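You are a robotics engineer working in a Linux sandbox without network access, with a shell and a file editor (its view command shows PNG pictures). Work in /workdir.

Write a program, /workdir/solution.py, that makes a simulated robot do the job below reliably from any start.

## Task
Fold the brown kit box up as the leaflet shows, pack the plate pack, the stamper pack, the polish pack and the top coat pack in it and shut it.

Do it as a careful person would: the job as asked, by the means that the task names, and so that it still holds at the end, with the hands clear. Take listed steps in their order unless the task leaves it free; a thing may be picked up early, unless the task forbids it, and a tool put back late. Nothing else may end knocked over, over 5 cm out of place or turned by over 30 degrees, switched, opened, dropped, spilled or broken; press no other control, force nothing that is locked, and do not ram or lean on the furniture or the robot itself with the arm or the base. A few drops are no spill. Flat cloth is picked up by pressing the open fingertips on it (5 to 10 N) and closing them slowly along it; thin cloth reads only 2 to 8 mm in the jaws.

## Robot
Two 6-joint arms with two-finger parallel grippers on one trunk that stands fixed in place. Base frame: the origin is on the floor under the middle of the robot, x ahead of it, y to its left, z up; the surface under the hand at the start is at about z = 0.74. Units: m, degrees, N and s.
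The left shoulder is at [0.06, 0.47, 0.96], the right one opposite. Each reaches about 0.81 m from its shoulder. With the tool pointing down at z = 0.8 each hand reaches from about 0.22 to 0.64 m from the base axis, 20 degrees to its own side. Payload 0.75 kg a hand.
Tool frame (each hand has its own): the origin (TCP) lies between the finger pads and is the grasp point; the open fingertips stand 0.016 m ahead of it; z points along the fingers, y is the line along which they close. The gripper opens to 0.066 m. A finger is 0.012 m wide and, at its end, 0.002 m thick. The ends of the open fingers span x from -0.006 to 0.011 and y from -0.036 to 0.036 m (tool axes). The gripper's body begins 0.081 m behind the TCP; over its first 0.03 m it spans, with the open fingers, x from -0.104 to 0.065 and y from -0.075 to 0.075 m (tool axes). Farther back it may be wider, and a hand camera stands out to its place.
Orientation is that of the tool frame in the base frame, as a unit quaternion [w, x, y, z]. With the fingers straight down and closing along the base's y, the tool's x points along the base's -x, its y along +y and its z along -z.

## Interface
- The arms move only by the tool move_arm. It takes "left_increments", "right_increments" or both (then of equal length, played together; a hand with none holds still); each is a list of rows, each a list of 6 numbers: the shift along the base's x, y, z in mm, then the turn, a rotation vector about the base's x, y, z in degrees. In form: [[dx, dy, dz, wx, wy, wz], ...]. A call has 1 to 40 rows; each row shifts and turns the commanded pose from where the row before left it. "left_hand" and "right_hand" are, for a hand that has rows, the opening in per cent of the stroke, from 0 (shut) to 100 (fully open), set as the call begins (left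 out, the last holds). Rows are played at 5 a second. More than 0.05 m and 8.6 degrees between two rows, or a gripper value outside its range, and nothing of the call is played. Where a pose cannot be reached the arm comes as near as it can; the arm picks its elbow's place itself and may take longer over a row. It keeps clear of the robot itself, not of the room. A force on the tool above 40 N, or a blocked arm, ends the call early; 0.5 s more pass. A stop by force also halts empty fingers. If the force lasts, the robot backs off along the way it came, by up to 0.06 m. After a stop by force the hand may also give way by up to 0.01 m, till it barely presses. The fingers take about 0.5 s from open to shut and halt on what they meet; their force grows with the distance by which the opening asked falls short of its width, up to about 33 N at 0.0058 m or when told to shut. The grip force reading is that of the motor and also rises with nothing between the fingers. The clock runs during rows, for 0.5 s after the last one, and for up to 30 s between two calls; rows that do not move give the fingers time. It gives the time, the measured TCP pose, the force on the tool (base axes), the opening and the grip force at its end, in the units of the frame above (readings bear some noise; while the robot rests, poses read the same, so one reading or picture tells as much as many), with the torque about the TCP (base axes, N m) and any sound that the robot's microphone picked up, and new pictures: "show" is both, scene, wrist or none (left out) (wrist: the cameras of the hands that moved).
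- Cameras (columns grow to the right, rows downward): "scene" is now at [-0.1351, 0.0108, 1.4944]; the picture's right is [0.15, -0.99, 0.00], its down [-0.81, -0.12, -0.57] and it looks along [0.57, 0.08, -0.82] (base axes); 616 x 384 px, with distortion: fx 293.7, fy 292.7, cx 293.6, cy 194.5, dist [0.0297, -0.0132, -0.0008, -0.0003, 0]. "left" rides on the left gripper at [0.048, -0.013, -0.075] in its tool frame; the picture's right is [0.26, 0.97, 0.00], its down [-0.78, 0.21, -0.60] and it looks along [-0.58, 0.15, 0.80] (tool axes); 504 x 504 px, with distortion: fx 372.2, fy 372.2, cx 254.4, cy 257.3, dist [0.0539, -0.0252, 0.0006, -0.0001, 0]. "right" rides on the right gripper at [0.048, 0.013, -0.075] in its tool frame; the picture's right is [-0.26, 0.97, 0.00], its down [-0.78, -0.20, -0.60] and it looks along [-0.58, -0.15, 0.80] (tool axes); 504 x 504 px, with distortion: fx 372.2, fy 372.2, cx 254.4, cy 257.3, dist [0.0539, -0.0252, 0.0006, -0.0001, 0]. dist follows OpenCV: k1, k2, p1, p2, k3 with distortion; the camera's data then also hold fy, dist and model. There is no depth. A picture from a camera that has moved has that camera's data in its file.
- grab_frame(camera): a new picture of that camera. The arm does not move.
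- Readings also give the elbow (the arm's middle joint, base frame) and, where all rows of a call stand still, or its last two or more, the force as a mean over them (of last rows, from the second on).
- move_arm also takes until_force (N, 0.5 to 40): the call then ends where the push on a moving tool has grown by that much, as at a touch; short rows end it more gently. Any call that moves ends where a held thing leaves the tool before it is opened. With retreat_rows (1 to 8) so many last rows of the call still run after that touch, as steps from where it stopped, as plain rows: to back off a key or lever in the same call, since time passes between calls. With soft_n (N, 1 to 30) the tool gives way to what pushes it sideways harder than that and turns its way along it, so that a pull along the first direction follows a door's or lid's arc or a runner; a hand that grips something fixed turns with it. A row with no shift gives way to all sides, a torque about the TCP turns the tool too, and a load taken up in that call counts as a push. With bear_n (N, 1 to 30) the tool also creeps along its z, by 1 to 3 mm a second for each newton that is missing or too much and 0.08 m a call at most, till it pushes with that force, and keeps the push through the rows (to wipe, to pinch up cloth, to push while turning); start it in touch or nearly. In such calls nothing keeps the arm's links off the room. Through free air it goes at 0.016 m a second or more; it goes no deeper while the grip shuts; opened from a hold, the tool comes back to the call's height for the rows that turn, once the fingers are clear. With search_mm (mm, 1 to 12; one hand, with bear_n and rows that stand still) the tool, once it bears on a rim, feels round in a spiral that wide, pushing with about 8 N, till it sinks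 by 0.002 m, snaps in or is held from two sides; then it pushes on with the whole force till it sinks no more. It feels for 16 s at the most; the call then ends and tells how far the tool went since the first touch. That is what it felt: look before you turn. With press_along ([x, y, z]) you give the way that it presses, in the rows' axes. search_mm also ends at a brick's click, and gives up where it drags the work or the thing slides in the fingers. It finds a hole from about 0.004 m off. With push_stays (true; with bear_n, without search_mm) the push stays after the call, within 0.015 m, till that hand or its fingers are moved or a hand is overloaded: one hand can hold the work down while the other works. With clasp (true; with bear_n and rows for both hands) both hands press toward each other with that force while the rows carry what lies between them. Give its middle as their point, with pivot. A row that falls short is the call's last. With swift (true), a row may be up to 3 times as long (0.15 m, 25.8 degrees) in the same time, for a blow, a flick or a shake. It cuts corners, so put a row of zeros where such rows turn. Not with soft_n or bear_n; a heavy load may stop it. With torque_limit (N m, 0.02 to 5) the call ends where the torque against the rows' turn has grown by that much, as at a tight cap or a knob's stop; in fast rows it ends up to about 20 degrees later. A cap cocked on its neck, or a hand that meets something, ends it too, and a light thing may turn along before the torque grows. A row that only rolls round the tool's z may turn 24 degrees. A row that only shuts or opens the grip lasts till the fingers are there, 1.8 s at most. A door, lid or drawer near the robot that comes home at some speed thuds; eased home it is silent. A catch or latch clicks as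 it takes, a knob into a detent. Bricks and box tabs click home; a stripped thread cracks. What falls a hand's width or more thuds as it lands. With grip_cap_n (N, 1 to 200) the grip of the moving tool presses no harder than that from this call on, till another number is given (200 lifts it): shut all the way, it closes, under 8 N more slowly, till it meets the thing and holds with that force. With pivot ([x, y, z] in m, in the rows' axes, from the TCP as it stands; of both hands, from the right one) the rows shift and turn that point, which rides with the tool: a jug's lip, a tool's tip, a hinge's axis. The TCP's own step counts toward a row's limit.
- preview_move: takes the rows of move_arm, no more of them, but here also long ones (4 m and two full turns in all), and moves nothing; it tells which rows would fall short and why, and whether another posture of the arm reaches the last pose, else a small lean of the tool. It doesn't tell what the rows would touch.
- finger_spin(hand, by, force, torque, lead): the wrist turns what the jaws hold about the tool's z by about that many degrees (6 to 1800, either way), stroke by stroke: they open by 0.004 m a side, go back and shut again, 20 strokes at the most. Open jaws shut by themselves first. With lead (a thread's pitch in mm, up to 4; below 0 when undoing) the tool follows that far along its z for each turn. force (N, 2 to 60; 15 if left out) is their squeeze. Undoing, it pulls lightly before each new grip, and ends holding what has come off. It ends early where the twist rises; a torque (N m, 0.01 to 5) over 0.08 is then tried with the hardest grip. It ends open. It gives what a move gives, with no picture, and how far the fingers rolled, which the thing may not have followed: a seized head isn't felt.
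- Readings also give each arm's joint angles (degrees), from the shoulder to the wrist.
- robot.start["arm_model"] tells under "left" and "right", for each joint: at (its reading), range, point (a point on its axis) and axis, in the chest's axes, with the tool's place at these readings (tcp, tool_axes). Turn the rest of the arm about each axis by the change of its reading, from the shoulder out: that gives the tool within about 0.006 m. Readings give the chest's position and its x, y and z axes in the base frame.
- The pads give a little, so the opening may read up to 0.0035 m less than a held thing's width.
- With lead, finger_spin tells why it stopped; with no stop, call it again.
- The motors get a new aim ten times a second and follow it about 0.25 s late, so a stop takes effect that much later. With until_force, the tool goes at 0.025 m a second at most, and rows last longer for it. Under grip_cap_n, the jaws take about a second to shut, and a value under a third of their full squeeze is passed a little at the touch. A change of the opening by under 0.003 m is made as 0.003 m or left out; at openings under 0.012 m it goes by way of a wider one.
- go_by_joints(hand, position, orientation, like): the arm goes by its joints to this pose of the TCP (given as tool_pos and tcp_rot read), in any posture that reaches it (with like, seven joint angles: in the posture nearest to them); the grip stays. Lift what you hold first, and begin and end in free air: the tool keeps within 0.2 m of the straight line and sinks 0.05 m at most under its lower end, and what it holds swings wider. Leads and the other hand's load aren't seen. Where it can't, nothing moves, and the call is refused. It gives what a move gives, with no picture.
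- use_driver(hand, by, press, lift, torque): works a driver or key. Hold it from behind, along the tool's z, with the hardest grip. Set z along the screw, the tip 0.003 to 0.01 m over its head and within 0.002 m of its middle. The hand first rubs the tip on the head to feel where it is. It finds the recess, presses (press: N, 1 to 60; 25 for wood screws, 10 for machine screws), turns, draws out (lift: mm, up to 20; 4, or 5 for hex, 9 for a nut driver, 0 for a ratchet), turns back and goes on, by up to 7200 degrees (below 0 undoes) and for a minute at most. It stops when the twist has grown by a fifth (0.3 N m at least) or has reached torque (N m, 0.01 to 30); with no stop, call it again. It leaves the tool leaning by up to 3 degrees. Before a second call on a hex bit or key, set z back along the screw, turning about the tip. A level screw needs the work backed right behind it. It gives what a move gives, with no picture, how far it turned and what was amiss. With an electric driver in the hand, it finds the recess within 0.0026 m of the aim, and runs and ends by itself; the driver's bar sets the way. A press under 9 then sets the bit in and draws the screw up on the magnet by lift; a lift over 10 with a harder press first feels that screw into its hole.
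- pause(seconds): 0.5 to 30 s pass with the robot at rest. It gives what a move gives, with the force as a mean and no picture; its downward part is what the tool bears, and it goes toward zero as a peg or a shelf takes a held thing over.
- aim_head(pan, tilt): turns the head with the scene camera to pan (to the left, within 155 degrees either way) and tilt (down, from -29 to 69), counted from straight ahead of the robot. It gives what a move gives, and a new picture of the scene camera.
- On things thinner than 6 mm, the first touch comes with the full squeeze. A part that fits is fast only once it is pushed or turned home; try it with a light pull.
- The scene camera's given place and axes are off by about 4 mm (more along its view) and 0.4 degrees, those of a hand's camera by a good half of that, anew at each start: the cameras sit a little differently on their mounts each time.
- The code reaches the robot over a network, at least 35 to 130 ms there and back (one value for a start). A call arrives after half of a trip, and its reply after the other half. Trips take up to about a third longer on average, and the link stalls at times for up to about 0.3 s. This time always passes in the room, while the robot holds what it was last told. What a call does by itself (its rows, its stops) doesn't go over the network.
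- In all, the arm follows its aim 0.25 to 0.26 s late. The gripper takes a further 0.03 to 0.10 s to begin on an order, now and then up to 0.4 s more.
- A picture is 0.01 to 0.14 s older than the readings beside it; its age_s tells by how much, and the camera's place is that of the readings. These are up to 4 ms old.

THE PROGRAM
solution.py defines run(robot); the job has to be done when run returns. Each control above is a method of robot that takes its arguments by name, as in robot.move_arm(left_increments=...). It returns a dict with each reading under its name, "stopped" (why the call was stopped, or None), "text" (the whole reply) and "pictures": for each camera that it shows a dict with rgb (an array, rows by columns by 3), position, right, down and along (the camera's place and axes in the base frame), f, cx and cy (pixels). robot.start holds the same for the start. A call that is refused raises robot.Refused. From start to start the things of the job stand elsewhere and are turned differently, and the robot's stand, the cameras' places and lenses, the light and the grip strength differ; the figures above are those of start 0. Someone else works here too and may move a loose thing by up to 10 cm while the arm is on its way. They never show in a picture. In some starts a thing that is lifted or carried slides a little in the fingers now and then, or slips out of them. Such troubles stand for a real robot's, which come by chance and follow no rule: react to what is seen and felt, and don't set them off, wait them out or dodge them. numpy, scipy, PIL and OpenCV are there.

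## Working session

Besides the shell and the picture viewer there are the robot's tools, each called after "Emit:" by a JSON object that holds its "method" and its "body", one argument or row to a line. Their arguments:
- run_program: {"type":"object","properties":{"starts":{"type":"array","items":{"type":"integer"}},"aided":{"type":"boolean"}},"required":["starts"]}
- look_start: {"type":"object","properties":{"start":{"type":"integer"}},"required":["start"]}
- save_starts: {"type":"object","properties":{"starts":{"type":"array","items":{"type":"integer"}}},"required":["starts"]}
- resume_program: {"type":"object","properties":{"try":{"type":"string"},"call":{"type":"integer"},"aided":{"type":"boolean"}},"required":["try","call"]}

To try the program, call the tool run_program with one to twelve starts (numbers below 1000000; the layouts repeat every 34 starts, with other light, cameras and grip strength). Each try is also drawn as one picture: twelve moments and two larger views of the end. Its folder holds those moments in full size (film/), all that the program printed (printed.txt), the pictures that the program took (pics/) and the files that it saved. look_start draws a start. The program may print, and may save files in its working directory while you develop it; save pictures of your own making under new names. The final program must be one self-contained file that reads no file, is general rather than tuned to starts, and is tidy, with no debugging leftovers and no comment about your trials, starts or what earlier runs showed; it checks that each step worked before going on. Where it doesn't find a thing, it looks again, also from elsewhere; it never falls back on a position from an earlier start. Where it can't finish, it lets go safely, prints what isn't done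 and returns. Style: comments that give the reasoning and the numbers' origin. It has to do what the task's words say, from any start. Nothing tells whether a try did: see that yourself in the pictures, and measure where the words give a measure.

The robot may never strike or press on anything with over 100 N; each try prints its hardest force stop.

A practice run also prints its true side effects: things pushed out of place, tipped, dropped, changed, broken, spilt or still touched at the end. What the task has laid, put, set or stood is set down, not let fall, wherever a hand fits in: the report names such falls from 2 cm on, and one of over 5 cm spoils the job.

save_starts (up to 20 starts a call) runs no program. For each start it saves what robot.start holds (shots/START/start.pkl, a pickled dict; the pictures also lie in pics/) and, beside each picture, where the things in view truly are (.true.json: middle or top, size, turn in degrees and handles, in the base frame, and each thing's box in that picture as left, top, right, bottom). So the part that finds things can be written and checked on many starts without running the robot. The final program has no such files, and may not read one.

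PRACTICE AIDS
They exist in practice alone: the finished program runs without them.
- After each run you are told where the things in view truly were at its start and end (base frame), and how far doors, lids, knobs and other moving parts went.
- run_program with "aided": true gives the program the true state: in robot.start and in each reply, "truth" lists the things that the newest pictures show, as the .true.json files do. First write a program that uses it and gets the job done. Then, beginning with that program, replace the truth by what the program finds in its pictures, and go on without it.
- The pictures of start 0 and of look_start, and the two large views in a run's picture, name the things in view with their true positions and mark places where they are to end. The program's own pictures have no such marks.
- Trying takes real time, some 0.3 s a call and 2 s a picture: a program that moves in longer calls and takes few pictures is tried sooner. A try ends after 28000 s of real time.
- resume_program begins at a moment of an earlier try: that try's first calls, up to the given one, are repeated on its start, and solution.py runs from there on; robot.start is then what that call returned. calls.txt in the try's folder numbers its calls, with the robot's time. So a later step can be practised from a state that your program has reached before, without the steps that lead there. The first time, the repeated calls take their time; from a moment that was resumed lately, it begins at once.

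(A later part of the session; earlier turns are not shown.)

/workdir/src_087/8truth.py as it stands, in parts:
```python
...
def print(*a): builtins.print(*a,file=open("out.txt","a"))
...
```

Emit:
{"method": "run_program", "body": {
  "starts": [235,236,237,238,239,240,241,242,243,244,245,246]
}}

```text
start 235: the program ran to its end; ended at 1653 s after 1184 calls; force stops 0; side effects: none; picture: runs/088_start235/film.png
truly, at the start (base frame, m): brown kit box middle [0.402, -0.054, 0.741], turned 170.0 degrees; plate pack middle [0.438, -0.496, 0.749], turned 11.0 degrees; brown kit box inside top [0.401, -0.055, 0.742], turned 170.0 degrees; stamper pack middle [0.422, -0.345, 0.755], turned 131.0 degrees; polish pack middle [0.382, 0.496, 0.753], turned -34.0 degrees; top coat pack middle [0.383, 0.352, 0.753], turned -82.0 degrees; brown kit box right front ear middle [0.308, 0.087, 0.741], turned to -0.0 degrees (shut 90.0, open 0.0); brown kit box wall top middle [0.428, 0.093, 0.741], turned to -0.0 degrees (shut 90.0, open 0.0); brown kit box inner wall middle [0.433, 0.121, 0.741], turned to -0.0 degrees (shut 90.0, open 0.0); brown kit box front wall middle [0.423, 0.065, 0.741], turned to -0.0 degrees (shut 90.0, open 0.0); brown kit box right side middle [0.286, -0.033, 0.741], turned to -0.0 degrees (shut 90.0, open 0.0); brown kit box right back ear middle [0.265, -0.151, 0.741], turned to 0.0 degrees (shut 90.0, open 0.0); brown kit box back wall middle [0.38, -0.172, 0.741], turned to -0.0 degrees (shut 90.0, open 0.0); brown kit box left front ear middle [0.538, 0.045, 0.741], turned to 0.0 degrees (shut 90.0, open 0.0); brown kit box right lid wing middle [0.252, -0.272, 0.741], turned to 0.0 degrees (shut 90.0, open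 0.0); brown kit box lid middle [0.359, -0.287, 0.741], turned to 0.0 degrees (shut 90.0, open 0.0)
truly, at the end (base frame, m): brown kit box middle [0.349, 0.008, 0.741], turned -178.0 degrees; plate pack middle [0.347, -0.027, 0.751], turned 2.0 degrees; brown kit box inside top [0.349, 0.007, 0.742], turned -178.0 degrees; stamper pack middle [0.299, 0.048, 0.755], turned -88.0 degrees; polish pack middle [0.391, 0.048, 0.755], turned -88.0 degrees; top coat pack middle [0.345, 0.047, 0.755], turned -88.0 degrees
truly, parts that move: brown kit box right front ear turns from 90 (shut) to 0 (open) degrees: -0 at the start, -20.4 to 150.7 on the way, 89.6 at the end; brown kit box wall top turns from 90 (shut) to 0 (open) degrees: -0 at the start, -0.1 to 102.6 on the way, 88.8 at the end; brown kit box inner wall turns from 90 (shut) to 0 (open) degrees: -0 at the start, -0 to 106.3 on the way, 90.4 at the end; brown kit box front wall turns from 90 (shut) to 0 (open) degrees: -0 at the start, -0 to 90.5 on the way, 89.5 at the end; brown kit box right side turns from 90 (shut) to 0 (open) degrees: -0 at the start, -0 to 146.5 on the way, 90.9 at the end; brown kit box right back ear turns from 90 (shut) to 0 (open) degrees: 0 at the start, -20.4 to 158 on the way, 89.6 at the end; brown kit box back wall turns from 90 (shut) to 0 (open) degrees: -0 at the start, -2.9 to 90.7 on the way, 87.8 at the end; brown kit box left front ear turns from 90 (shut) to 0 (open) degrees: 0 at the start, -31 to 152.2 on the way, 89.6 at the end
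The box is folded, packed and shut.

start 236: the program ran to its end; ended at 1684 s after 1265 calls; force stops 0; side effects: none; picture: runs/088_start236/film.png
truly, at the start (base frame, m): brown kit box middle [0.442, 0.111, 0.741], turned 167.0 degrees; plate pack middle [0.461, -0.361, 0.749], turned -28.0 degrees; brown kit box inside top [0.442, 0.11, 0.742], turned 167.0 degrees; stamper pack middle [0.492, -0.471, 0.753], turned 162.0 degrees; polish pack middle [0.416, 0.302, 0.755], turned 177.0 degrees; top coat pack middle [0.501, 0.395, 0.753], turned -72.0 degrees; brown kit box right front ear middle [0.357, 0.257, 0.741], turned to 0.0 degrees (shut 90.0, open 0.0); brown kit box right side middle [0.328, 0.138, 0.741], turned to 0.0 degrees (shut 90.0, open 0.0); brown kit box front wall middle [0.47, 0.229, 0.741], turned to -0.0 degrees (shut 90.0, open 0.0); brown kit box wall top middle [0.477, 0.257, 0.741], turned to 0.0 degrees (shut 90.0, open 0.0); brown kit box inner wall middle [0.483, 0.284, 0.741], turned to 0.0 degrees (shut 90.0, open 0.0); brown kit box right lid wing middle [0.281, -0.099, 0.741], turned to 0.0 degrees (shut 90.0, open 0.0); brown kit box lid middle [0.388, -0.12, 0.741], turned to 0.0 degrees (shut 90.0, open 0.0); brown kit box right back ear middle [0.301, 0.021, 0.741], turned to 0.0 degrees (shut 90.0, open 0.0); brown kit box lid flap middle [0.362, -0.23, 0.741], turned to 0.0 degrees (shut 90.0, open 0.0); brown kit box back wall middle [0.415, -0.006, 0.741], turned to -0.0 degrees (shut 90.0, open 0.0)
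truly, at the end (base frame, m): brown kit box middle [0.384, 0.014, 0.741], turned -175.0 degrees; plate pack middle [0.386, -0.021, 0.751], turned 5.0 degrees; brown kit box inside top [0.384, 0.013, 0.742], turned -175.0 degrees; stamper pack middle [0.33, 0.049, 0.755], turned -84.0 degrees; polish pack middle [0.419, 0.056, 0.755], turned 95.0 degrees; top coat pack middle [0.376, 0.047, 0.755], turned -85.0 degrees
truly, parts that move: brown kit box right front ear turns from 90 (shut) to 0 (open) degrees: 0 at the start, -27.7 to 147.6 on the way, 89.6 at the end; brown kit box right side turns from 90 (shut) to 0 (open) degrees: 0 at the start, -10.2 to 150 on the way, 90 at the end; brown kit box front wall turns from 90 (shut) to 0 (open) degrees: -0 at the start, -0 to 90.5 on the way, 89.5 at the end; brown kit box wall top turns from 90 (shut) to 0 (open) degrees: 0 at the start, -0.2 to 99.8 on the way, 89.3 at the end; brown kit box inner wall turns from 90 (shut) to 0 (open) degrees: 0 at the start, 0 to 104.3 on the way, 90 at the end; brown kit box right lid wing turns from 90 (shut) to 0 (open) degrees: 0 at the start, 0 to 161.5 on the way, 96.3 at the end; brown kit box lid turns from 90 (shut) to 0 (open) degrees: 0 at the start, -2.2 to 93.7 on the way, 93.7 at the end; brown kit box right back ear turns from 90 (shut) to 0 (open) degrees: 0 at the start, -27.7 to 156.9 on the way, 89.6 at the end
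The box is folded, packed and shut.

start 237: the program ran to its end; ended at 1773 s after 1236 calls; force stops 0; side effects: none; picture: runs/088_start237/film.png
truly, at the start (base frame, m): brown kit box middle [0.398, -0.009, 0.741], turned -168.0 degrees; plate pack middle [0.432, -0.485, 0.749], turned 13.0 degrees; brown kit box inside top [0.398, -0.01, 0.742], turned -168.0 degrees; stamper pack middle [0.451, -0.362, 0.755], turned 101.0 degrees; polish pack middle [0.456, 0.316, 0.753], turned 23.0 degrees; top coat pack middle [0.628, 0.29, 0.753], turned 115.0 degrees; brown kit box right lid wing middle [0.344, -0.268, 0.741], turned to 0.0 degrees (shut 90.0, open 0.0); brown kit box right back ear middle [0.31, -0.151, 0.741], turned to 0.0 degrees (shut 90.0, open 0.0); brown kit box lid middle [0.449, -0.242, 0.741], turned to -0.0 degrees (shut 90.0, open 0.0); brown kit box back wall middle [0.424, -0.127, 0.741], turned to -0.0 degrees (shut 90.0, open 0.0); brown kit box right front ear middle [0.258, 0.085, 0.741], turned to -0.0 degrees (shut 90.0, open 0.0); brown kit box lid flap middle [0.473, -0.352, 0.741], turned to -0.0 degrees (shut 90.0, open 0.0); brown kit box front wall middle [0.372, 0.109, 0.741], turned to -0.0 degrees (shut 90.0, open 0.0); brown kit box wall top middle [0.366, 0.136, 0.741], turned to -0.0 degrees (shut 90.0, open 0.0); brown kit box inner wall middle [0.36, 0.164, 0.741], turned to 0.0 degrees (shut 90.0, open 0.0); brown kit box right side middle [0.284, -0.034, 0.741], turned to 0.0 degrees (shut 90.0, open 0.0)
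truly, at the end (base frame, m): brown kit box middle [0.346, 0.012, 0.741], turned 180.0 degrees; plate pack middle [0.346, -0.025, 0.751], turned 0.0 degrees; brown kit box inside top [0.346, 0.011, 0.742], turned 180.0 degrees; stamper pack middle [0.3, 0.051, 0.755], turned 90.0 degrees; polish pack middle [0.39, 0.049, 0.755], turned -90.0 degrees; top coat pack middle [0.343, 0.049, 0.755], turned 89.0 degrees
truly, parts that move: brown kit box right lid wing turns from 90 (shut) to 0 (open) degrees: 0 at the start, 0 to 160.3 on the way, 95.8 at the end; brown kit box right back ear turns from 90 (shut) to 0 (open) degrees: 0 at the start, -26 to 157.6 on the way, 89.6 at the end; brown kit box lid turns from 90 (shut) to 0 (open) degrees: -0 at the start, -2.8 to 93.1 on the way, 93.1 at the end; brown kit box back wall turns from 90 (shut) to 0 (open) degrees: -0 at the start, -3.3 to 90.9 on the way, 88.4 at the end; brown kit box right front ear turns from 90 (shut) to 0 (open) degrees: -0 at the start, -26 to 152.9 on the way, 89.6 at the end; brown kit box lid flap turns from 90 (shut) to 0 (open) degrees: -0 at the start, -39.2 to 120.6 on the way, 86.9 at the end; brown kit box front wall turns from 90 (shut) to 0 (open) degrees: -0 at the start, -0 to 90.5 on the way, 89.5 at the end; brown kit box wall top turns from 90 (shut) to 0 (open) degrees: -0 at the start, -0.1 to 102.1 on the way, 96.1 at the end
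The box is folded, packed and shut.

start 238: the program ran to its end; ended at 1592 s after 1144 calls; force stops 0; side effects: none; picture: runs/088_start238/film.png
truly, at the start (base frame, m): brown kit box middle [0.338, 0.119, 0.741], turned 4.0 degrees; plate pack middle [0.475, -0.374, 0.749], turned -14.0 degrees; brown kit box inside top [0.338, 0.121, 0.742], turned 4.0 degrees; stamper pack middle [0.29, -0.239, 0.753], turned -48.0 degrees; polish pack middle [0.557, 0.337, 0.753], turned 129.0 degrees; top coat pack middle [0.557, 0.517, 0.753], turned 156.0 degrees; brown kit box right lid wing middle [0.431, 0.367, 0.741], turned to 0.0 degrees (shut 90.0, open 0.0); brown kit box right back ear middle [0.447, 0.247, 0.741], turned to 0.0 degrees (shut 90.0, open 0.0); brown kit box lid middle [0.323, 0.357, 0.741], turned to 0.0 degrees (shut 90.0, open 0.0); brown kit box inner wall middle [0.349, -0.057, 0.741], turned to -0.0 degrees (shut 90.0, open 0.0); brown kit box wall top middle [0.347, -0.029, 0.741], turned to -0.0 degrees (shut 90.0, open 0.0); brown kit box left front ear middle [0.229, -0.009, 0.741], turned to -0.0 degrees (shut 90.0, open 0.0); brown kit box front wall middle [0.346, -0.001, 0.741], turned to -0.0 degrees (shut 90.0, open 0.0); brown kit box back wall middle [0.331, 0.24, 0.741], turned to -0.0 degrees (shut 90.0, open 0.0); brown kit box lid flap middle [0.316, 0.469, 0.741], turned to 0.0 degrees (shut 90.0, open 0.0); brown kit box left side middle [0.221, 0.112, 0.741], turned to -0.0 degrees (shut 90.0, open 0.0)
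truly, at the end (base frame, m): brown kit box middle [0.348, -0.012, 0.741], turned 1.0 degrees; plate pack middle [0.346, -0.041, 0.751], turned 1.0 degrees; brown kit box inside top [0.348, -0.011, 0.742], turned 1.0 degrees; stamper pack middle [0.294, 0.03, 0.755], turned -89.0 degrees; polish pack middle [0.392, 0.031, 0.755], turned 91.0 degrees; top coat pack middle [0.345, 0.031, 0.755], turned 90.0 degrees
truly, parts that move: brown kit box right lid wing turns from 90 (shut) to 0 (open) degrees: 0 at the start, 0 to 159.9 on the way, 95 at the end; brown kit box right back ear turns from 90 (shut) to 0 (open) degrees: 0 at the start, -27.7 to 158.6 on the way, 89.6 at the end; brown kit box lid turns from 90 (shut) to 0 (open) degrees: 0 at the start, -2.6 to 93.1 on the way, 93.1 at the end; brown kit box inner wall turns from 90 (shut) to 0 (open) degrees: -0 at the start, -0 to 105.9 on the way, 89.7 at the end; brown kit box wall top turns from 90 (shut) to 0 (open) degrees: -0 at the start, -0.1 to 102.4 on the way, 89.5 at the end; brown kit box left front ear turns from 90 (shut) to 0 (open) degrees: -0 at the start, -25 to 149.1 on the way, 89.6 at the end; brown kit box front wall turns from 90 (shut) to 0 (open) degrees: -0 at the start, -0 to 90.5 on the way, 89.5 at the end; brown kit box back wall turns from 90 (shut) to 0 (open) degrees: -0 at the start, -3.3 to 90.9 on the way, 88.1 at the end
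The box is folded, packed and shut.

start 239: the program ran to its end; ended at 1890 s after 1375 calls; force stops 0; side effects: none; picture: runs/088_start239/film.png
truly, at the start (base frame, m): brown kit box middle [0.481, 0.132, 0.741], turned 167.0 degrees; plate pack middle [0.548, -0.4, 0.749], turned 40.0 degrees; brown kit box inside top [0.481, 0.131, 0.742], turned 167.0 degrees; stamper pack middle [0.429, -0.386, 0.753], turned -25.0 degrees; polish pack middle [0.507, 0.464, 0.753], turned -156.0 degrees; top coat pack middle [0.651, 0.375, 0.753], turned 170.0 degrees; brown kit box right lid wing middle [0.323, -0.08, 0.741], turned to 0.0 degrees (shut 90.0, open 0.0); brown kit box lid middle [0.429, -0.1, 0.741], turned to 0.0 degrees (shut 90.0, open 0.0); brown kit box right back ear middle [0.341, 0.04, 0.741], turned to 0.0 degrees (shut 90.0, open 0.0); brown kit box right side middle [0.366, 0.158, 0.741], turned to 0.0 degrees (shut 90.0, open 0.0); brown kit box right front ear middle [0.393, 0.276, 0.741], turned to -0.0 degrees (shut 90.0, open 0.0); brown kit box back wall middle [0.455, 0.014, 0.741], turned to -0.0 degrees (shut 90.0, open 0.0); brown kit box lid flap middle [0.405, -0.21, 0.741], turned to 0.0 degrees (shut 90.0, open 0.0); brown kit box front wall middle [0.507, 0.25, 0.741], turned to -0.0 degrees (shut 90.0, open 0.0); brown kit box wall top middle [0.513, 0.278, 0.741], turned to -0.0 degrees (shut 90.0, open 0.0); brown kit box left lid wing middle [0.534, -0.127, 0.741], turned to 0.0 degrees (shut 90.0, open 0.0)
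truly, at the end (base frame, m): brown kit box middle [0.387, 0.003, 0.741], turned -179.0 degrees; plate pack middle [0.391, -0.033, 0.751], turned 1.0 degrees; brown kit box inside top [0.387, 0.002, 0.742], turned -179.0 degrees; stamper pack middle [0.34, 0.039, 0.755], turned 93.0 degrees; polish pack middle [0.43, 0.04, 0.755], turned 92.0 degrees; top coat pack middle [0.384, 0.037, 0.755], turned 92.0 degrees
truly, parts that move: brown kit box right lid wing turns from 90 (shut) to 0 (open) degrees: 0 at the start, 0 to 160.5 on the way, 95.6 at the end; brown kit box lid turns from 90 (shut) to 0 (open) degrees: 0 at the start, 0 to 93.3 on the way, 93.3 at the end; brown kit box right back ear turns from 90 (shut) to 0 (open) degrees: 0 at the start, -28 to 157 on the way, 89.6 at the end; brown kit box right side turns from 90 (shut) to 0 (open) degrees: 0 at the start, -6.1 to 150.2 on the way, 91.3 at the end; brown kit box right front ear turns from 90 (shut) to 0 (open) degrees: -0 at the start, -28.1 to 150.4 on the way, 89.6 at the end; brown kit box back wall turns from 90 (shut) to 0 (open) degrees: -0 at the start, -3.4 to 91 on the way, 87.8 at the end; brown kit box lid flap turns from 90 (shut) to 0 (open) degrees: 0 at the start, -43.6 to 123.2 on the way, 86.6 at the end; brown kit box front wall turns from 90 (shut) to 0 (open) degrees: -0 at the start, -0 to 90.5 on the way, 89.5 at the end
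The box is folded, packed and shut.

start 240: the program ran to its end; ended at 1733 s after 1213 calls; force stops 0; side effects: none; picture: runs/088_start240/film.png
truly, at the start (base frame, m): brown kit box middle [0.48, 0.026, 0.741], turned 162.0 degrees; plate pack middle [0.418, -0.348, 0.751], turned -13.0 degrees; brown kit box inside top [0.479, 0.025, 0.742], turned 162.0 degrees; stamper pack middle [0.547, -0.434, 0.753], turned 16.0 degrees; polish pack middle [0.439, 0.443, 0.753], turned -129.0 degrees; top coat pack middle [0.525, 0.33, 0.753], turned 140.0 degrees; brown kit box back wall middle [0.443, -0.089, 0.741], turned to -0.0 degrees (shut 90.0, open 0.0); brown kit box lid middle [0.407, -0.201, 0.741], turned to 0.0 degrees (shut 90.0, open 0.0); brown kit box right back ear middle [0.332, -0.053, 0.741], turned to -0.0 degrees (shut 90.0, open 0.0); brown kit box right lid wing middle [0.303, -0.171, 0.741], turned to -0.0 degrees (shut 90.0, open 0.0); brown kit box left back ear middle [0.554, -0.124, 0.741], turned to 0.0 degrees (shut 90.0, open 0.0); brown kit box left lid wing middle [0.509, -0.237, 0.741], turned to 0.0 degrees (shut 90.0, open 0.0); brown kit box lid flap middle [0.372, -0.308, 0.741], turned to -0.0 degrees (shut 90.0, open 0.0); brown kit box right side middle [0.368, 0.062, 0.741], turned to -0.0 degrees (shut 90.0, open 0.0); brown kit box left side middle [0.591, -0.01, 0.741], turned to 0.0 degrees (shut 90.0, open 0.0); brown kit box right front ear middle [0.406, 0.177, 0.741], turned to -0.0 degrees (shut 90.0, open 0.0)
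truly, at the end (base frame, m): brown kit box middle [0.381, 0.014, 0.741], turned -180.0 degrees; plate pack middle [0.384, -0.029, 0.751], turned -1.0 degrees; brown kit box inside top [0.381, 0.013, 0.742], turned -180.0 degrees; stamper pack middle [0.331, 0.053, 0.755], turned 90.0 degrees; polish pack middle [0.422, 0.054, 0.755], turned 90.0 degrees; top coat pack middle [0.375, 0.05, 0.755], turned 90.0 degrees
truly, parts that move: brown kit box back wall turns from 90 (shut) to 0 (open) degrees: -0 at the start, -1.6 to 90.9 on the way, 87.8 at the end; brown kit box lid turns from 90 (shut) to 0 (open) degrees: 0 at the start, -2.2 to 93.5 on the way, 93.5 at the end; brown kit box right back ear turns from 90 (shut) to 0 (open) degrees: -0 at the start, -25.9 to 157.7 on the way, 89.5 at the end; brown kit box right lid wing turns from 90 (shut) to 0 (open) degrees: -0 at the start, -0 to 161 on the way, 96 at the end; brown kit box left back ear turns from 90 (shut) to 0 (open) degrees: 0 at the start, -27.7 to 158.5 on the way, 89.6 at the end; brown kit box left lid wing turns from 90 (shut) to 0 (open) degrees: 0 at the start, 0 to 162.7 on the way, 96.9 at the end; brown kit box lid flap turns from 90 (shut) to 0 (open) degrees: -0 at the start, -41.6 to 114.8 on the way, 86.4 at the end; brown kit box right side turns from 90 (shut) to 0 (open) degrees: -0 at the start, -2.6 to 148.3 on the way, 90.4 at the end
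The box is folded, packed and shut.

start 241: the program ran to its end; ended at 2116 s after 1502 calls; force stops 0; side effects: none; picture: runs/088_start241/film.png
truly, at the start (base frame, m): brown kit box middle [0.416, 0.059, 0.741], turned 163.0 degrees; plate pack middle [0.347, -0.395, 0.749], turned 107.0 degrees; brown kit box inside top [0.416, 0.057, 0.742], turned 163.0 degrees; stamper pack middle [0.579, -0.411, 0.753], turned -32.0 degrees; polish pack middle [0.581, 0.299, 0.753], turned -165.0 degrees; top coat pack middle [0.437, 0.38, 0.753], turned 15.0 degrees; brown kit box lid middle [0.346, -0.169, 0.741], turned to 0.0 degrees (shut 90.0, open 0.0); brown kit box right lid wing middle [0.242, -0.141, 0.741], turned to 0.0 degrees (shut 90.0, open 0.0); brown kit box back wall middle [0.381, -0.057, 0.741], turned to -0.0 degrees (shut 90.0, open 0.0); brown kit box right back ear middle [0.269, -0.022, 0.741], turned to 0.0 degrees (shut 90.0, open 0.0); brown kit box lid flap middle [0.313, -0.277, 0.741], turned to 0.0 degrees (shut 90.0, open 0.0); brown kit box left lid wing middle [0.449, -0.204, 0.741], turned to 0.0 degrees (shut 90.0, open 0.0); brown kit box right side middle [0.304, 0.093, 0.741], turned to 0.0 degrees (shut 90.0, open 0.0); brown kit box right front ear middle [0.34, 0.209, 0.741], turned to -0.0 degrees (shut 90.0, open 0.0); brown kit box left back ear middle [0.492, -0.09, 0.741], turned to 0.0 degrees (shut 90.0, open 0.0); brown kit box front wall middle [0.451, 0.174, 0.741], turned to -0.0 degrees (shut 90.0, open 0.0)
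truly, at the end (base frame, m): brown kit box middle [0.347, 0.006, 0.741], turned -179.0 degrees; plate pack middle [0.349, -0.033, 0.751], turned -179.0 degrees; brown kit box inside top [0.347, 0.005, 0.742], turned -179.0 degrees; stamper pack middle [0.301, 0.043, 0.755], turned 92.0 degrees; polish pack middle [0.395, 0.045, 0.755], turned 91.0 degrees; top coat pack middle [0.345, 0.044, 0.755], turned -89.0 degrees
truly, parts that move: brown kit box lid turns from 90 (shut) to 0 (open) degrees: 0 at the start, -2.5 to 92.6 on the way, 92.6 at the end; brown kit box right lid wing turns from 90 (shut) to 0 (open) degrees: 0 at the start, 0 to 157.3 on the way, 93.7 at the end; brown kit box back wall turns from 90 (shut) to 0 (open) degrees: -0 at the start, -3.4 to 91 on the way, 87.7 at the end; brown kit box right back ear turns from 90 (shut) to 0 (open) degrees: 0 at the start, -27.7 to 156.9 on the way, 89.6 at the end; brown kit box lid flap turns from 90 (shut) to 0 (open) degrees: 0 at the start, -41.5 to 119.7 on the way, 87.3 at the end; brown kit box left lid wing turns from 90 (shut) to 0 (open) degrees: 0 at the start, 0 to 161 on the way, 95.8 at the end; brown kit box right side turns from 90 (shut) to 0 (open) degrees: 0 at the start, 0 to 149.3 on the way, 91.2 at the end; brown kit box right front ear turns from 90 (shut) to 0 (open) degrees: -0 at the start, -27.7 to 149.6 on the way, 89.6 at the end
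Trying again, since the flap would not come up.
The box is folded, packed and shut.

start 242: the program ran to its end; ended at 1740 s after 1252 calls; force stops 0; side effects: none; picture: runs/088_start242/film.png
truly, at the start (base frame, m): brown kit box middle [0.409, -0.076, 0.741], turned -158.0 degrees; plate pack middle [0.387, -0.535, 0.749], turned 148.0 degrees; brown kit box inside top [0.409, -0.078, 0.742], turned -158.0 degrees; stamper pack middle [0.639, -0.447, 0.753], turned 159.0 degrees; polish pack middle [0.434, 0.301, 0.753], turned -157.0 degrees; top coat pack middle [0.459, 0.427, 0.753], turned -143.0 degrees; brown kit box right back ear middle [0.347, -0.232, 0.741], turned to 0.0 degrees (shut 90.0, open 0.0); brown kit box back wall middle [0.455, -0.188, 0.741], turned to -0.0 degrees (shut 90.0, open 0.0); brown kit box right side middle [0.301, -0.121, 0.741], turned to 0.0 degrees (shut 90.0, open 0.0); brown kit box right lid wing middle [0.401, -0.341, 0.741], turned to 0.0 degrees (shut 90.0, open 0.0); brown kit box inner wall middle [0.341, 0.087, 0.741], turned to -0.0 degrees (shut 90.0, open 0.0); brown kit box lid middle [0.499, -0.296, 0.741], turned to 0.0 degrees (shut 90.0, open 0.0); brown kit box wall top middle [0.352, 0.061, 0.741], turned to -0.0 degrees (shut 90.0, open 0.0); brown kit box front wall middle [0.363, 0.035, 0.741], turned to -0.0 degrees (shut 90.0, open 0.0); brown kit box left back ear middle [0.563, -0.143, 0.741], turned to 0.0 degrees (shut 90.0, open 0.0); brown kit box left front ear middle [0.471, 0.08, 0.741], turned to -0.0 degrees (shut 90.0, open 0.0)
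truly, at the end (base frame, m): brown kit box middle [0.348, 0.007, 0.741], turned -179.0 degrees; plate pack middle [0.352, -0.029, 0.751], turned -179.0 degrees; brown kit box inside top [0.348, 0.006, 0.742], turned -179.0 degrees; stamper pack middle [0.3, 0.049, 0.755], turned -89.0 degrees; polish pack middle [0.391, 0.046, 0.755], turned 91.0 degrees; top coat pack middle [0.345, 0.043, 0.755], turned 91.0 degrees
truly, parts that move: brown kit box right back ear turns from 90 (shut) to 0 (open) degrees: 0 at the start, -26.1 to 159.3 on the way, 89.5 at the end; brown kit box back wall turns from 90 (shut) to 0 (open) degrees: -0 at the start, -3.2 to 91 on the way, 87.8 at the end; brown kit box right side turns from 90 (shut) to 0 (open) degrees: 0 at the start, -0.1 to 148.3 on the way, 90.6 at the end; brown kit box right lid wing turns from 90 (shut) to 0 (open) degrees: 0 at the start, 0 to 163.6 on the way, 97.4 at the end; brown kit box inner wall turns from 90 (shut) to 0 (open) degrees: -0 at the start, -0 to 106 on the way, 90 at the end; brown kit box lid turns from 90 (shut) to 0 (open) degrees: 0 at the start, -2.2 to 93.1 on the way, 93.1 at the end; brown kit box wall top turns from 90 (shut) to 0 (open) degrees: -0 at the start, -0.1 to 99.8 on the way, 89.2 at the end; brown kit box front wall turns from 90 (shut) to 0 (open) degrees: -0 at the start, -0 to 90.5 on the way, 89.5 at the end
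The box is folded, packed and shut.

start 243: the program ran to its end; ended at 1824 s after 1349 calls; force stops 0; side effects: none; picture: runs/088_start243/film.png
truly, at the start (base frame, m): brown kit box middle [0.418, 0.061, 0.741], turned 143.0 degrees; plate pack middle [0.309, -0.388, 0.749], turned -119.0 degrees; brown kit box inside top [0.417, 0.06, 0.742], turned 143.0 degrees; stamper pack middle [0.476, -0.414, 0.753], turned 65.0 degrees; polish pack middle [0.433, 0.381, 0.753], turned -107.0 degrees; top coat pack middle [0.304, 0.322, 0.753], turned -123.0 degrees; brown kit box right front ear middle [0.397, 0.228, 0.741], turned to -0.0 degrees (shut 90.0, open 0.0); brown kit box right side middle [0.324, 0.131, 0.741], turned to 0.0 degrees (shut 90.0, open 0.0); brown kit box front wall middle [0.49, 0.157, 0.741], turned to -0.0 degrees (shut 90.0, open 0.0); brown kit box lid middle [0.275, -0.13, 0.741], turned to 0.0 degrees (shut 90.0, open 0.0); brown kit box left lid wing middle [0.36, -0.198, 0.741], turned to 0.0 degrees (shut 90.0, open 0.0); brown kit box wall top middle [0.507, 0.18, 0.741], turned to -0.0 degrees (shut 90.0, open 0.0); brown kit box inner wall middle [0.524, 0.203, 0.741], turned to -0.0 degrees (shut 90.0, open 0.0); brown kit box back wall middle [0.345, -0.036, 0.741], turned to -0.0 degrees (shut 90.0, open 0.0); brown kit box lid flap middle [0.208, -0.22, 0.741], turned to 0.0 degrees (shut 90.0, open 0.0); brown kit box left back ear middle [0.439, -0.105, 0.741], turned to 0.0 degrees (shut 90.0, open 0.0)
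truly, at the end (base frame, m): brown kit box middle [0.352, 0.009, 0.741], turned 178.0 degrees; plate pack middle [0.352, -0.031, 0.751], turned 178.0 degrees; brown kit box inside top [0.352, 0.008, 0.742], turned 178.0 degrees; stamper pack middle [0.305, 0.049, 0.755], turned 89.0 degrees; polish pack middle [0.399, 0.049, 0.755], turned 89.0 degrees; top coat pack middle [0.354, 0.05, 0.755], turned -91.0 degrees
truly, parts that move: brown kit box right front ear turns from 90 (shut) to 0 (open) degrees: -0 at the start, -23.1 to 151.7 on the way, 89.6 at the end; brown kit box right side turns from 90 (shut) to 0 (open) degrees: 0 at the start, 0 to 147.4 on the way, 90.6 at the end; brown kit box front wall turns from 90 (shut) to 0 (open) degrees: -0 at the start, -0 to 90.5 on the way, 89.5 at the end; brown kit box lid turns from 90 (shut) to 0 (open) degrees: 0 at the start, -3.4 to 93 on the way, 93 at the end; brown kit box left lid wing turns from 90 (shut) to 0 (open) degrees: 0 at the start, 0 to 159.3 on the way, 94.6 at the end; brown kit box wall top turns from 90 (shut) to 0 (open) degrees: -0 at the start, -0.1 to 102.7 on the way, 88.8 at the end; brown kit box inner wall turns from 90 (shut) to 0 (open) degrees: -0 at the start, -0 to 105.8 on the way, 90.4 at the end; brown kit box back wall turns from 90 (shut) to 0 (open) degrees: -0 at the start, -3.4 to 90.7 on the way, 87.8 at the end
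The box is folded, packed and shut.

start 244: the program ran to its end; ended at 2006 s after 1397 calls; force stops 0; side effects: none; picture: runs/088_start244/film.png
truly, at the start (base frame, m): brown kit box middle [0.452, 0.07, 0.741], turned 176.0 degrees; plate pack middle [0.5, -0.42, 0.749], turned 10.0 degrees; brown kit box inside top [0.452, 0.069, 0.742], turned 176.0 degrees; stamper pack middle [0.34, -0.271, 0.755], turned 136.0 degrees; polish pack middle [0.663, 0.323, 0.753], turned 82.0 degrees; top coat pack middle [0.383, 0.379, 0.753], turned -170.0 degrees; brown kit box right front ear middle [0.344, 0.199, 0.741], turned to 0.0 degrees (shut 90.0, open 0.0); brown kit box front wall middle [0.461, 0.19, 0.741], turned to -0.0 degrees (shut 90.0, open 0.0); brown kit box wall top middle [0.463, 0.218, 0.741], turned to -0.0 degrees (shut 90.0, open 0.0); brown kit box inner wall middle [0.465, 0.246, 0.741], turned to 0.0 degrees (shut 90.0, open 0.0); brown kit box right side middle [0.336, 0.078, 0.741], turned to 0.0 degrees (shut 90.0, open 0.0); brown kit box right lid wing middle [0.327, -0.164, 0.741], turned to 0.0 degrees (shut 90.0, open 0.0); brown kit box right back ear middle [0.328, -0.042, 0.741], turned to 0.0 degrees (shut 90.0, open 0.0); brown kit box lid middle [0.436, -0.167, 0.741], turned to -0.0 degrees (shut 90.0, open 0.0); brown kit box back wall middle [0.444, -0.051, 0.741], turned to 0.0 degrees (shut 90.0, open 0.0); brown kit box left front ear middle [0.577, 0.183, 0.741], turned to -0.0 degrees (shut 90.0, open 0.0)
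truly, at the end (base frame, m): brown kit box middle [0.351, 0.008, 0.741], turned -178.0 degrees; plate pack middle [0.354, -0.027, 0.751], turned 2.0 degrees; brown kit box inside top [0.351, 0.007, 0.742], turned -178.0 degrees; stamper pack middle [0.301, 0.048, 0.755], turned -87.0 degrees; polish pack middle [0.396, 0.047, 0.755], turned 92.0 degrees; top coat pack middle [0.347, 0.042, 0.755], turned 92.0 degrees
truly, parts that move: brown kit box right front ear turns from 90 (shut) to 0 (open) degrees: 0 at the start, -27.1 to 148.9 on the way, 89.6 at the end; brown kit box front wall turns from 90 (shut) to 0 (open) degrees: -0 at the start, -0 to 90.5 on the way, 89.5 at the end; brown kit box wall top turns from 90 (shut) to 0 (open) degrees: -0 at the start, -0.1 to 101.6 on the way, 96.1 at the end; brown kit box inner wall turns from 90 (shut) to 0 (open) degrees: 0 at the start, 0 to 106 on the way, 83.1 at the end; brown kit box right side turns from 90 (shut) to 0 (open) degrees: 0 at the start, 0 to 148.7 on the way, 91.2 at the end; brown kit box right lid wing turns from 90 (shut) to 0 (open) degrees: 0 at the start, 0 to 160 on the way, 95.5 at the end; brown kit box right back ear turns from 90 (shut) to 0 (open) degrees: 0 at the start, -27.1 to 158.1 on the way, 89.6 at the end; brown kit box lid turns from 90 (shut) to 0 (open) degrees: -0 at the start, -0.1 to 92.6 on the way, 92.6 at the end
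The box is folded, packed and shut.

start 245: the program ran to its end; ended at 1716 s after 1181 calls; force stops 1, the hardest at 40 N; side effects: none; picture: runs/088_start245/film.png
truly, at the start (base frame, m): brown kit box middle [0.353, 0.097, 0.741], turned 170.0 degrees; plate pack middle [0.299, -0.27, 0.751], turned -101.0 degrees; brown kit box inside top [0.353, 0.096, 0.742], turned 170.0 degrees; stamper pack middle [0.52, -0.369, 0.753], turned -13.0 degrees; polish pack middle [0.292, 0.452, 0.753], turned 125.0 degrees; top coat pack middle [0.498, 0.574, 0.753], turned -98.0 degrees; brown kit box inner wall middle [0.383, 0.272, 0.741], turned to -0.0 degrees (shut 90.0, open 0.0); brown kit box wall top middle [0.379, 0.244, 0.741], turned to -0.0 degrees (shut 90.0, open 0.0); brown kit box front wall middle [0.374, 0.216, 0.741], turned to -0.0 degrees (shut 90.0, open 0.0); brown kit box left front ear middle [0.489, 0.197, 0.741], turned to -0.0 degrees (shut 90.0, open 0.0); brown kit box lid middle [0.312, -0.137, 0.741], turned to -0.0 degrees (shut 90.0, open 0.0); brown kit box right front ear middle [0.259, 0.237, 0.741], turned to -0.0 degrees (shut 90.0, open 0.0); brown kit box back wall middle [0.332, -0.022, 0.741], turned to -0.0 degrees (shut 90.0, open 0.0); brown kit box right lid wing middle [0.205, -0.122, 0.741], turned to 0.0 degrees (shut 90.0, open 0.0); brown kit box right back ear middle [0.217, -0.001, 0.741], turned to 0.0 degrees (shut 90.0, open 0.0); brown kit box left lid wing middle [0.418, -0.159, 0.741], turned to 0.0 degrees (shut 90.0, open 0.0)
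truly, at the end (base frame, m): brown kit box middle [0.35, 0.014, 0.741], turned -180.0 degrees; plate pack middle [0.352, -0.025, 0.751], turned -180.0 degrees; brown kit box inside top [0.35, 0.012, 0.742], turned -180.0 degrees; stamper pack middle [0.302, 0.051, 0.755], turned 90.0 degrees; polish pack middle [0.394, 0.053, 0.755], turned 90.0 degrees; top coat pack middle [0.348, 0.058, 0.755], turned 90.0 degrees
truly, parts that move: brown kit box inner wall turns from 90 (shut) to 0 (open) degrees: -0 at the start, -0 to 106.3 on the way, 90.3 at the end; brown kit box wall top turns from 90 (shut) to 0 (open) degrees: -0 at the start, -0.3 to 99.9 on the way, 88.9 at the end; brown kit box front wall turns from 90 (shut) to 0 (open) degrees: -0 at the start, -0 to 90.5 on the way, 89.5 at the end; brown kit box left front ear turns from 90 (shut) to 0 (open) degrees: -0 at the start, -32.5 to 152.4 on the way, 89.6 at the end; brown kit box lid turns from 90 (shut) to 0 (open) degrees: -0 at the start, -2.2 to 93 on the way, 93 at the end; brown kit box right front ear turns from 90 (shut) to 0 (open) degrees: -0 at the start, -22.9 to 147.7 on the way, 89.6 at the end; brown kit box back wall turns from 90 (shut) to 0 (open) degrees: -0 at the start, -2.6 to 90.6 on the way, 87.8 at the end; brown kit box right lid wing turns from 90 (shut) to 0 (open) degrees: 0 at the start, 0 to 160.6 on the way, 95.6 at the end
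Trying again, since the arm fell short (stopped in row 1 (right hand): the force on the tool passed its limit at 40 N (the readings are from after the stop); the commanded pose is now the measured one).
The box is folded, packed and shut.

start 246: the program ran to its end; ended at 1589 s after 1166 calls; force stops 0; side effects: none; picture: runs/088_start246/film.png
truly, at the start (base frame, m): brown kit box middle [0.405, -0.005, 0.741], turned 168.0 degrees; plate pack middle [0.509, -0.352, 0.75], turned -180.0 degrees; brown kit box inside top [0.405, -0.006, 0.742], turned 168.0 degrees; stamper pack middle [0.364, -0.327, 0.755], turned 160.0 degrees; polish pack middle [0.44, 0.286, 0.753], turned 135.0 degrees; top coat pack middle [0.375, 0.42, 0.753], turned -165.0 degrees; brown kit box lid middle [0.357, -0.238, 0.741], turned to -0.0 degrees (shut 90.0, open 0.0); brown kit box back wall middle [0.381, -0.123, 0.741], turned to 0.0 degrees (shut 90.0, open 0.0); brown kit box left lid wing middle [0.463, -0.263, 0.741], turned to -0.0 degrees (shut 90.0, open 0.0); brown kit box left back ear middle [0.496, -0.146, 0.741], turned to 0.0 degrees (shut 90.0, open 0.0); brown kit box right lid wing middle [0.251, -0.22, 0.741], turned to 0.0 degrees (shut 90.0, open 0.0); brown kit box right front ear middle [0.315, 0.138, 0.741], turned to -0.0 degrees (shut 90.0, open 0.0); brown kit box right back ear middle [0.267, -0.099, 0.741], turned to 0.0 degrees (shut 90.0, open 0.0); brown kit box right side middle [0.291, 0.019, 0.741], turned to -0.0 degrees (shut 90.0, open 0.0); brown kit box front wall middle [0.43, 0.113, 0.741], turned to -0.0 degrees (shut 90.0, open 0.0); brown kit box lid flap middle [0.335, -0.348, 0.741], turned to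 0.0 degrees (shut 90.0, open 0.0)
truly, at the end (base frame, m): brown kit box middle [0.347, 0.011, 0.741], turned -180.0 degrees; plate pack middle [0.349, -0.026, 0.751], turned 180.0 degrees; brown kit box inside top [0.347, 0.01, 0.742], turned -180.0 degrees; stamper pack middle [0.301, 0.049, 0.755], turned -90.0 degrees; polish pack middle [0.393, 0.051, 0.755], turned 90.0 degrees; top coat pack middle [0.344, 0.052, 0.755], turned 90.0 degrees
truly, parts that move: brown kit box lid turns from 90 (shut) to 0 (open) degrees: -0 at the start, -2.2 to 93.5 on the way, 93.5 at the end; brown kit box back wall turns from 90 (shut) to 0 (open) degrees: 0 at the start, -3.6 to 90.7 on the way, 87.8 at the end; brown kit box left lid wing turns from 90 (shut) to 0 (open) degrees: -0 at the start, -0 to 160.8 on the way, 95.7 at the end; brown kit box left back ear turns from 90 (shut) to 0 (open) degrees: 0 at the start, -26.8 to 159.2 on the way, 89.6 at the end; brown kit box right lid wing turns from 90 (shut) to 0 (open) degrees: 0 at the start, 0 to 163.3 on the way, 97.3 at the end; brown kit box right front ear turns from 90 (shut) to 0 (open) degrees: -0 at the start, -27.7 to 149.6 on the way, 89.6 at the end; brown kit box right back ear turns from 90 (shut) to 0 (open) degrees: 0 at the start, -27.7 to 159.5 on the way, 89.6 at the end; brown kit box right side turns from 90 (shut) to 0 (open) degrees: -0 at the start, -0.1 to 149.1 on the way, 91 at the end
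The box is folded, packed and shut.
```

```bash
cd /workdir; ls runs/088_start235/film; python3 - <<'EOF'
import cv2,glob,numpy as np
im=cv2.imread('runs/088_start235/film.png'); print(im.shape)
EOF
grep -h "top=\|inner=" runs/08[367]_start*/out.txt | grep "WALL\|SAVE\|measured\|upset\|passed\|corner\|at " | grep -v "SAVE front_wall\|measured front" | cut -c1-130 | head -40
```

```text
00_0s.png
01_502s.png
02_947s.png
03_1307s.png
04_1391s.png
05_1453s.png
06_1502s.png
07_1504s.png
08_1505s.png
09_1506s.png
10_1550s.png
11_1653s.png
(1000, 1280, 3)
1277 WALL 82 dv 1.7 z 56.6 54.5 top=90/93 inner=90/86 | 402 6 2 / 388 12 3
1330 WALL 71 dv 2.2 z 56.0 54.9 top=90/91 inner=90/88 | 363 12 0 / 354 8 0
1361 corner [  4.3 105.   27. ] top=90/93 inner=90/86 back=68/91 lid=38/59 fbe=90/108 nbe=90/107 | 363 14 0 / 355 10 0
1276 WALL 93 dv 1.3 z 56.5 54.5 top=90/97 inner=90/83 | 365 -12 -1 / 357 -14 -2
693 WALL 77 dv -0.8 z 55.9 54.3 top=90/94 inner=90/86 back=0/-3 | 406 -21 -3 / 396 -23 -3 t3
1256 corner [  1.  107.8  25.3] top=90/90 inner=90/89 lid=38/58 fbe=90/115 nbe=90/115 | 361 13 -1 / 346 14 1
607 WALL 84 dv -1.4 z 55.2 53.2 top=90/97 inner=90/83 back=0/-4 | 406 21 2 / 397 16 1 t7
1451 WALL 79 dv -0.1 z 56.1 53.9 top=90/91 inner=90/89 | 364 12 1 / 358 12 2
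655 WALL 74 dv -0.3 z 55.9 56.3 top=90/90 inner=90/89 back=0/-4 | 407 22 2 / 396 18 1 t6
641 WALL 81 dv -0.9 z 55.1 52.9 top=90/97 inner=90/83 back=0/-4 | 403 19 1 / 395 17 1 t6
653 WALL 80 dv -2.6 z 55.3 54.6 top=90/92 inner=90/87 back=0/-4 | 407 24 2 / 392 26 2 t4
1227 WALL 73 dv 1.5 z 55.7 51.9 top=90/97 inner=90/83 | 363 13 0 / 342 19 -2
1300 WALL 85 dv 3.5 z 56.2 54.0 top=90/96 inner=90/83 | 366 -6 1 / 353 -13 2
```

View /workdir/runs/088_start244/film.png

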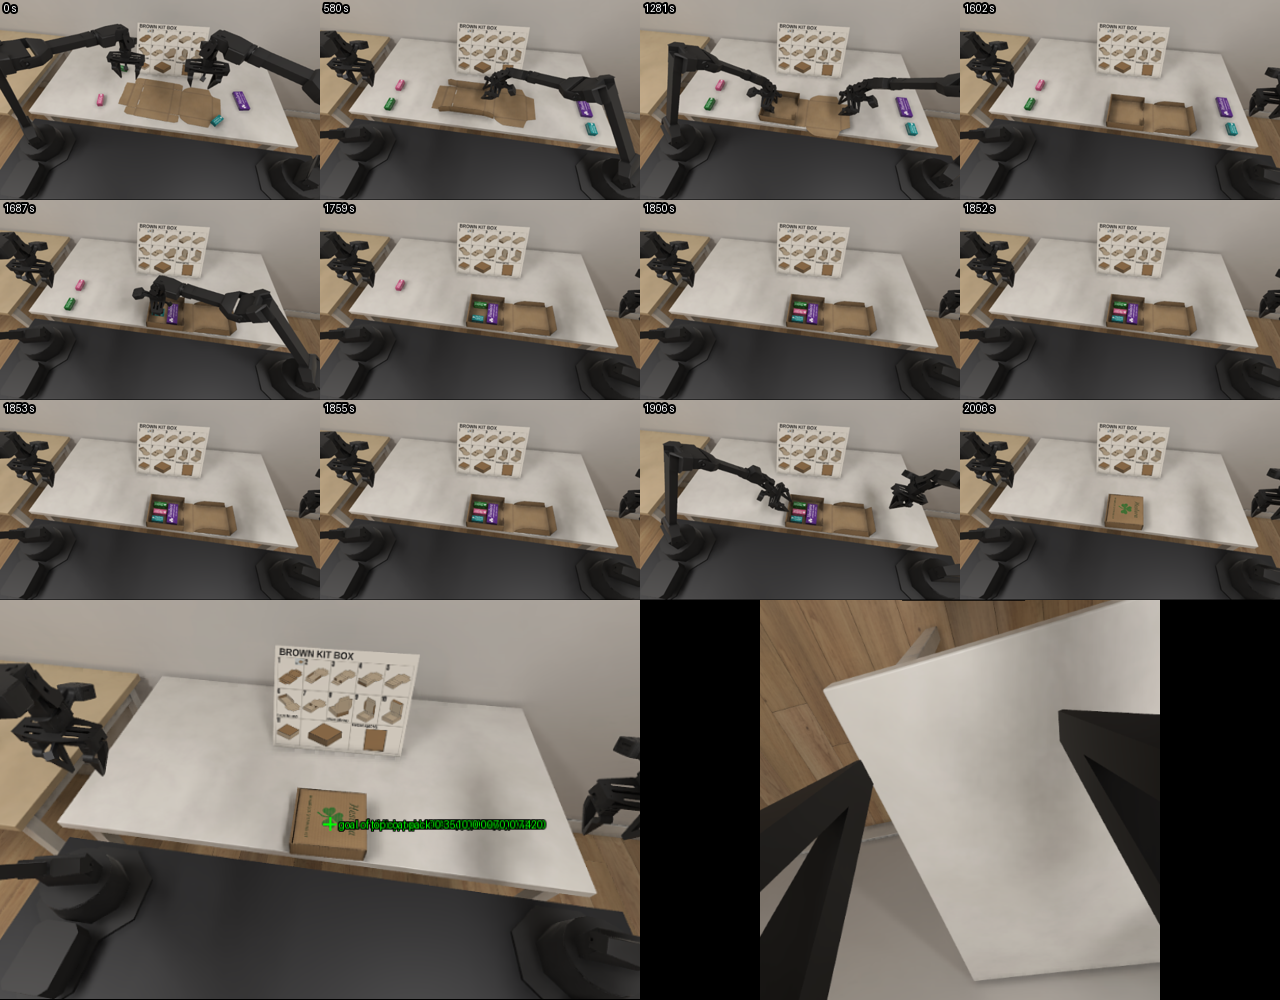

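```bash
cd /workdir; cat > ends.py <<'EOF'
import cv2,glob,numpy as np,sys
rows=[]
for d in sorted(glob.glob(f'runs/{sys.argv[1]}_start*')):
    fs=sorted(glob.glob(d+'/film/*.png')); t=[]
    for f in (fs[-3],fs[-1]):
        im=cv2.imread(f); h,w=im.shape[:2]; im=cv2.resize(im[int(.4*h):int(.8*h),int(.35*w):int(.75*w)],(240,150),interpolation=cv2.INTER_CUBIC); t.append(im)
    im=np.hstack(t); cv2.putText(im,d[-3:],(3,14),0,.5,(0,0,255)); rows.append(im)
rows+=[rows[0]*0]*(-len(rows)%3)
cv2.imwrite('v/a.png',np.vstack([np.hstack(rows[i:i+3]) for i in range(0,len(rows),3)]))
EOF
python3 ends.py 088
```

```text
(no output)
```

View /workdir/v/a.png

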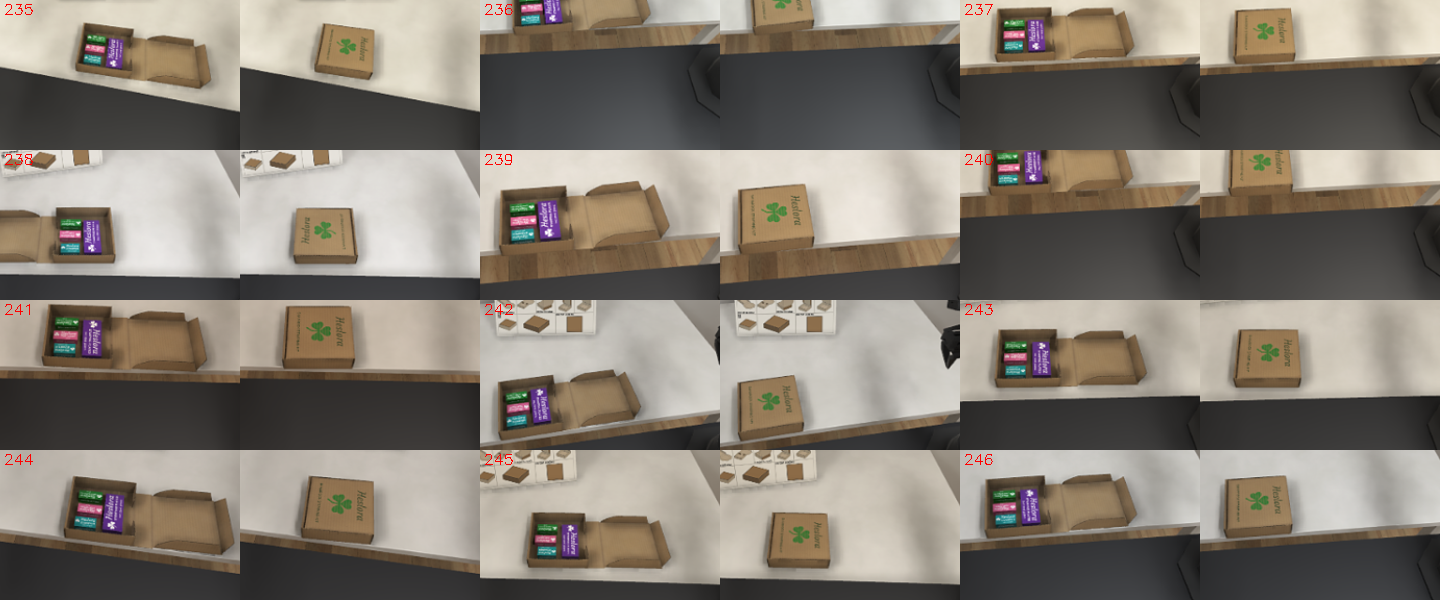

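```bash
cd /workdir; grep -n "go_by" runs/088_start245/calls.txt; n=$(grep "go_by" runs/088_start245/calls.txt | head -1 | cut -d' ' -f1); sed -n "$((n-22)),$((n+2))p" runs/088_start245/calls.txt | tr '\n' ';'; python3 - <<EOF
import cv2,glob,os,numpy as np
run='runs/088_start245'; n=$n
g=[int(l.split()[0]) for l in open(run+'/calls.txt') if 'grab_frame' in l]
fs=sorted(glob.glob(run+'/pics/*.png'),key=lambda f:int(os.path.basename(f).split('_')[0]))[3:]
k=np.searchsorted(g,n); sel=list(range(k-2,k+2)); print([(g[i],os.path.basename(fs[i])) for i in sel])
ims=[cv2.resize(cv2.imread(fs[i]),(480,300)) for i in sel]+[cv2.resize(cv2.imread(sorted(glob.glob(f'runs/088_start{s}/film/*.png'))[-1]),(480,300)) for s in (236,240)]
cv2.imwrite('v/a.png',np.vstack([np.hstack(ims[:3]),np.hstack(ims[3:])]))
EOF
```

```text
56:56 74.5 s go_by_joints
57:57 75.4 s go_by_joints
91:91 117.2 s go_by_joints
92:92 118.0 s go_by_joints
420:420 588.4 s go_by_joints
421:421 589.3 s go_by_joints
34 48.1 s move_arm;35 48.3 s grab_frame;36 49.8 s move_arm;37 50.9 s move_arm;38 51.9 s move_arm;39 53.0 s move_arm;40 54.0 s move_arm;41 55.1 s move_arm;42 56.1 s move_arm;43 59.2 s move_arm;44 60.4 s move_arm;45 61.5 s move_arm;46 64.7 s move_arm;47 64.9 s grab_frame;48 66.5 s move_arm;49 67.6 s move_arm;50 68.6 s move_arm;51 69.7 s move_arm;52 70.7 s move_arm;53 71.8 s move_arm;54 72.8 s move_arm;55 73.7 s move_arm;56 74.5 s go_by_joints;57 75.4 s go_by_joints;58 76.8 s move_arm;[(35, '038_right.png'), (47, '053_scene.png'), (65, '074_scene.png'), (66, '075_scene.png')]
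```

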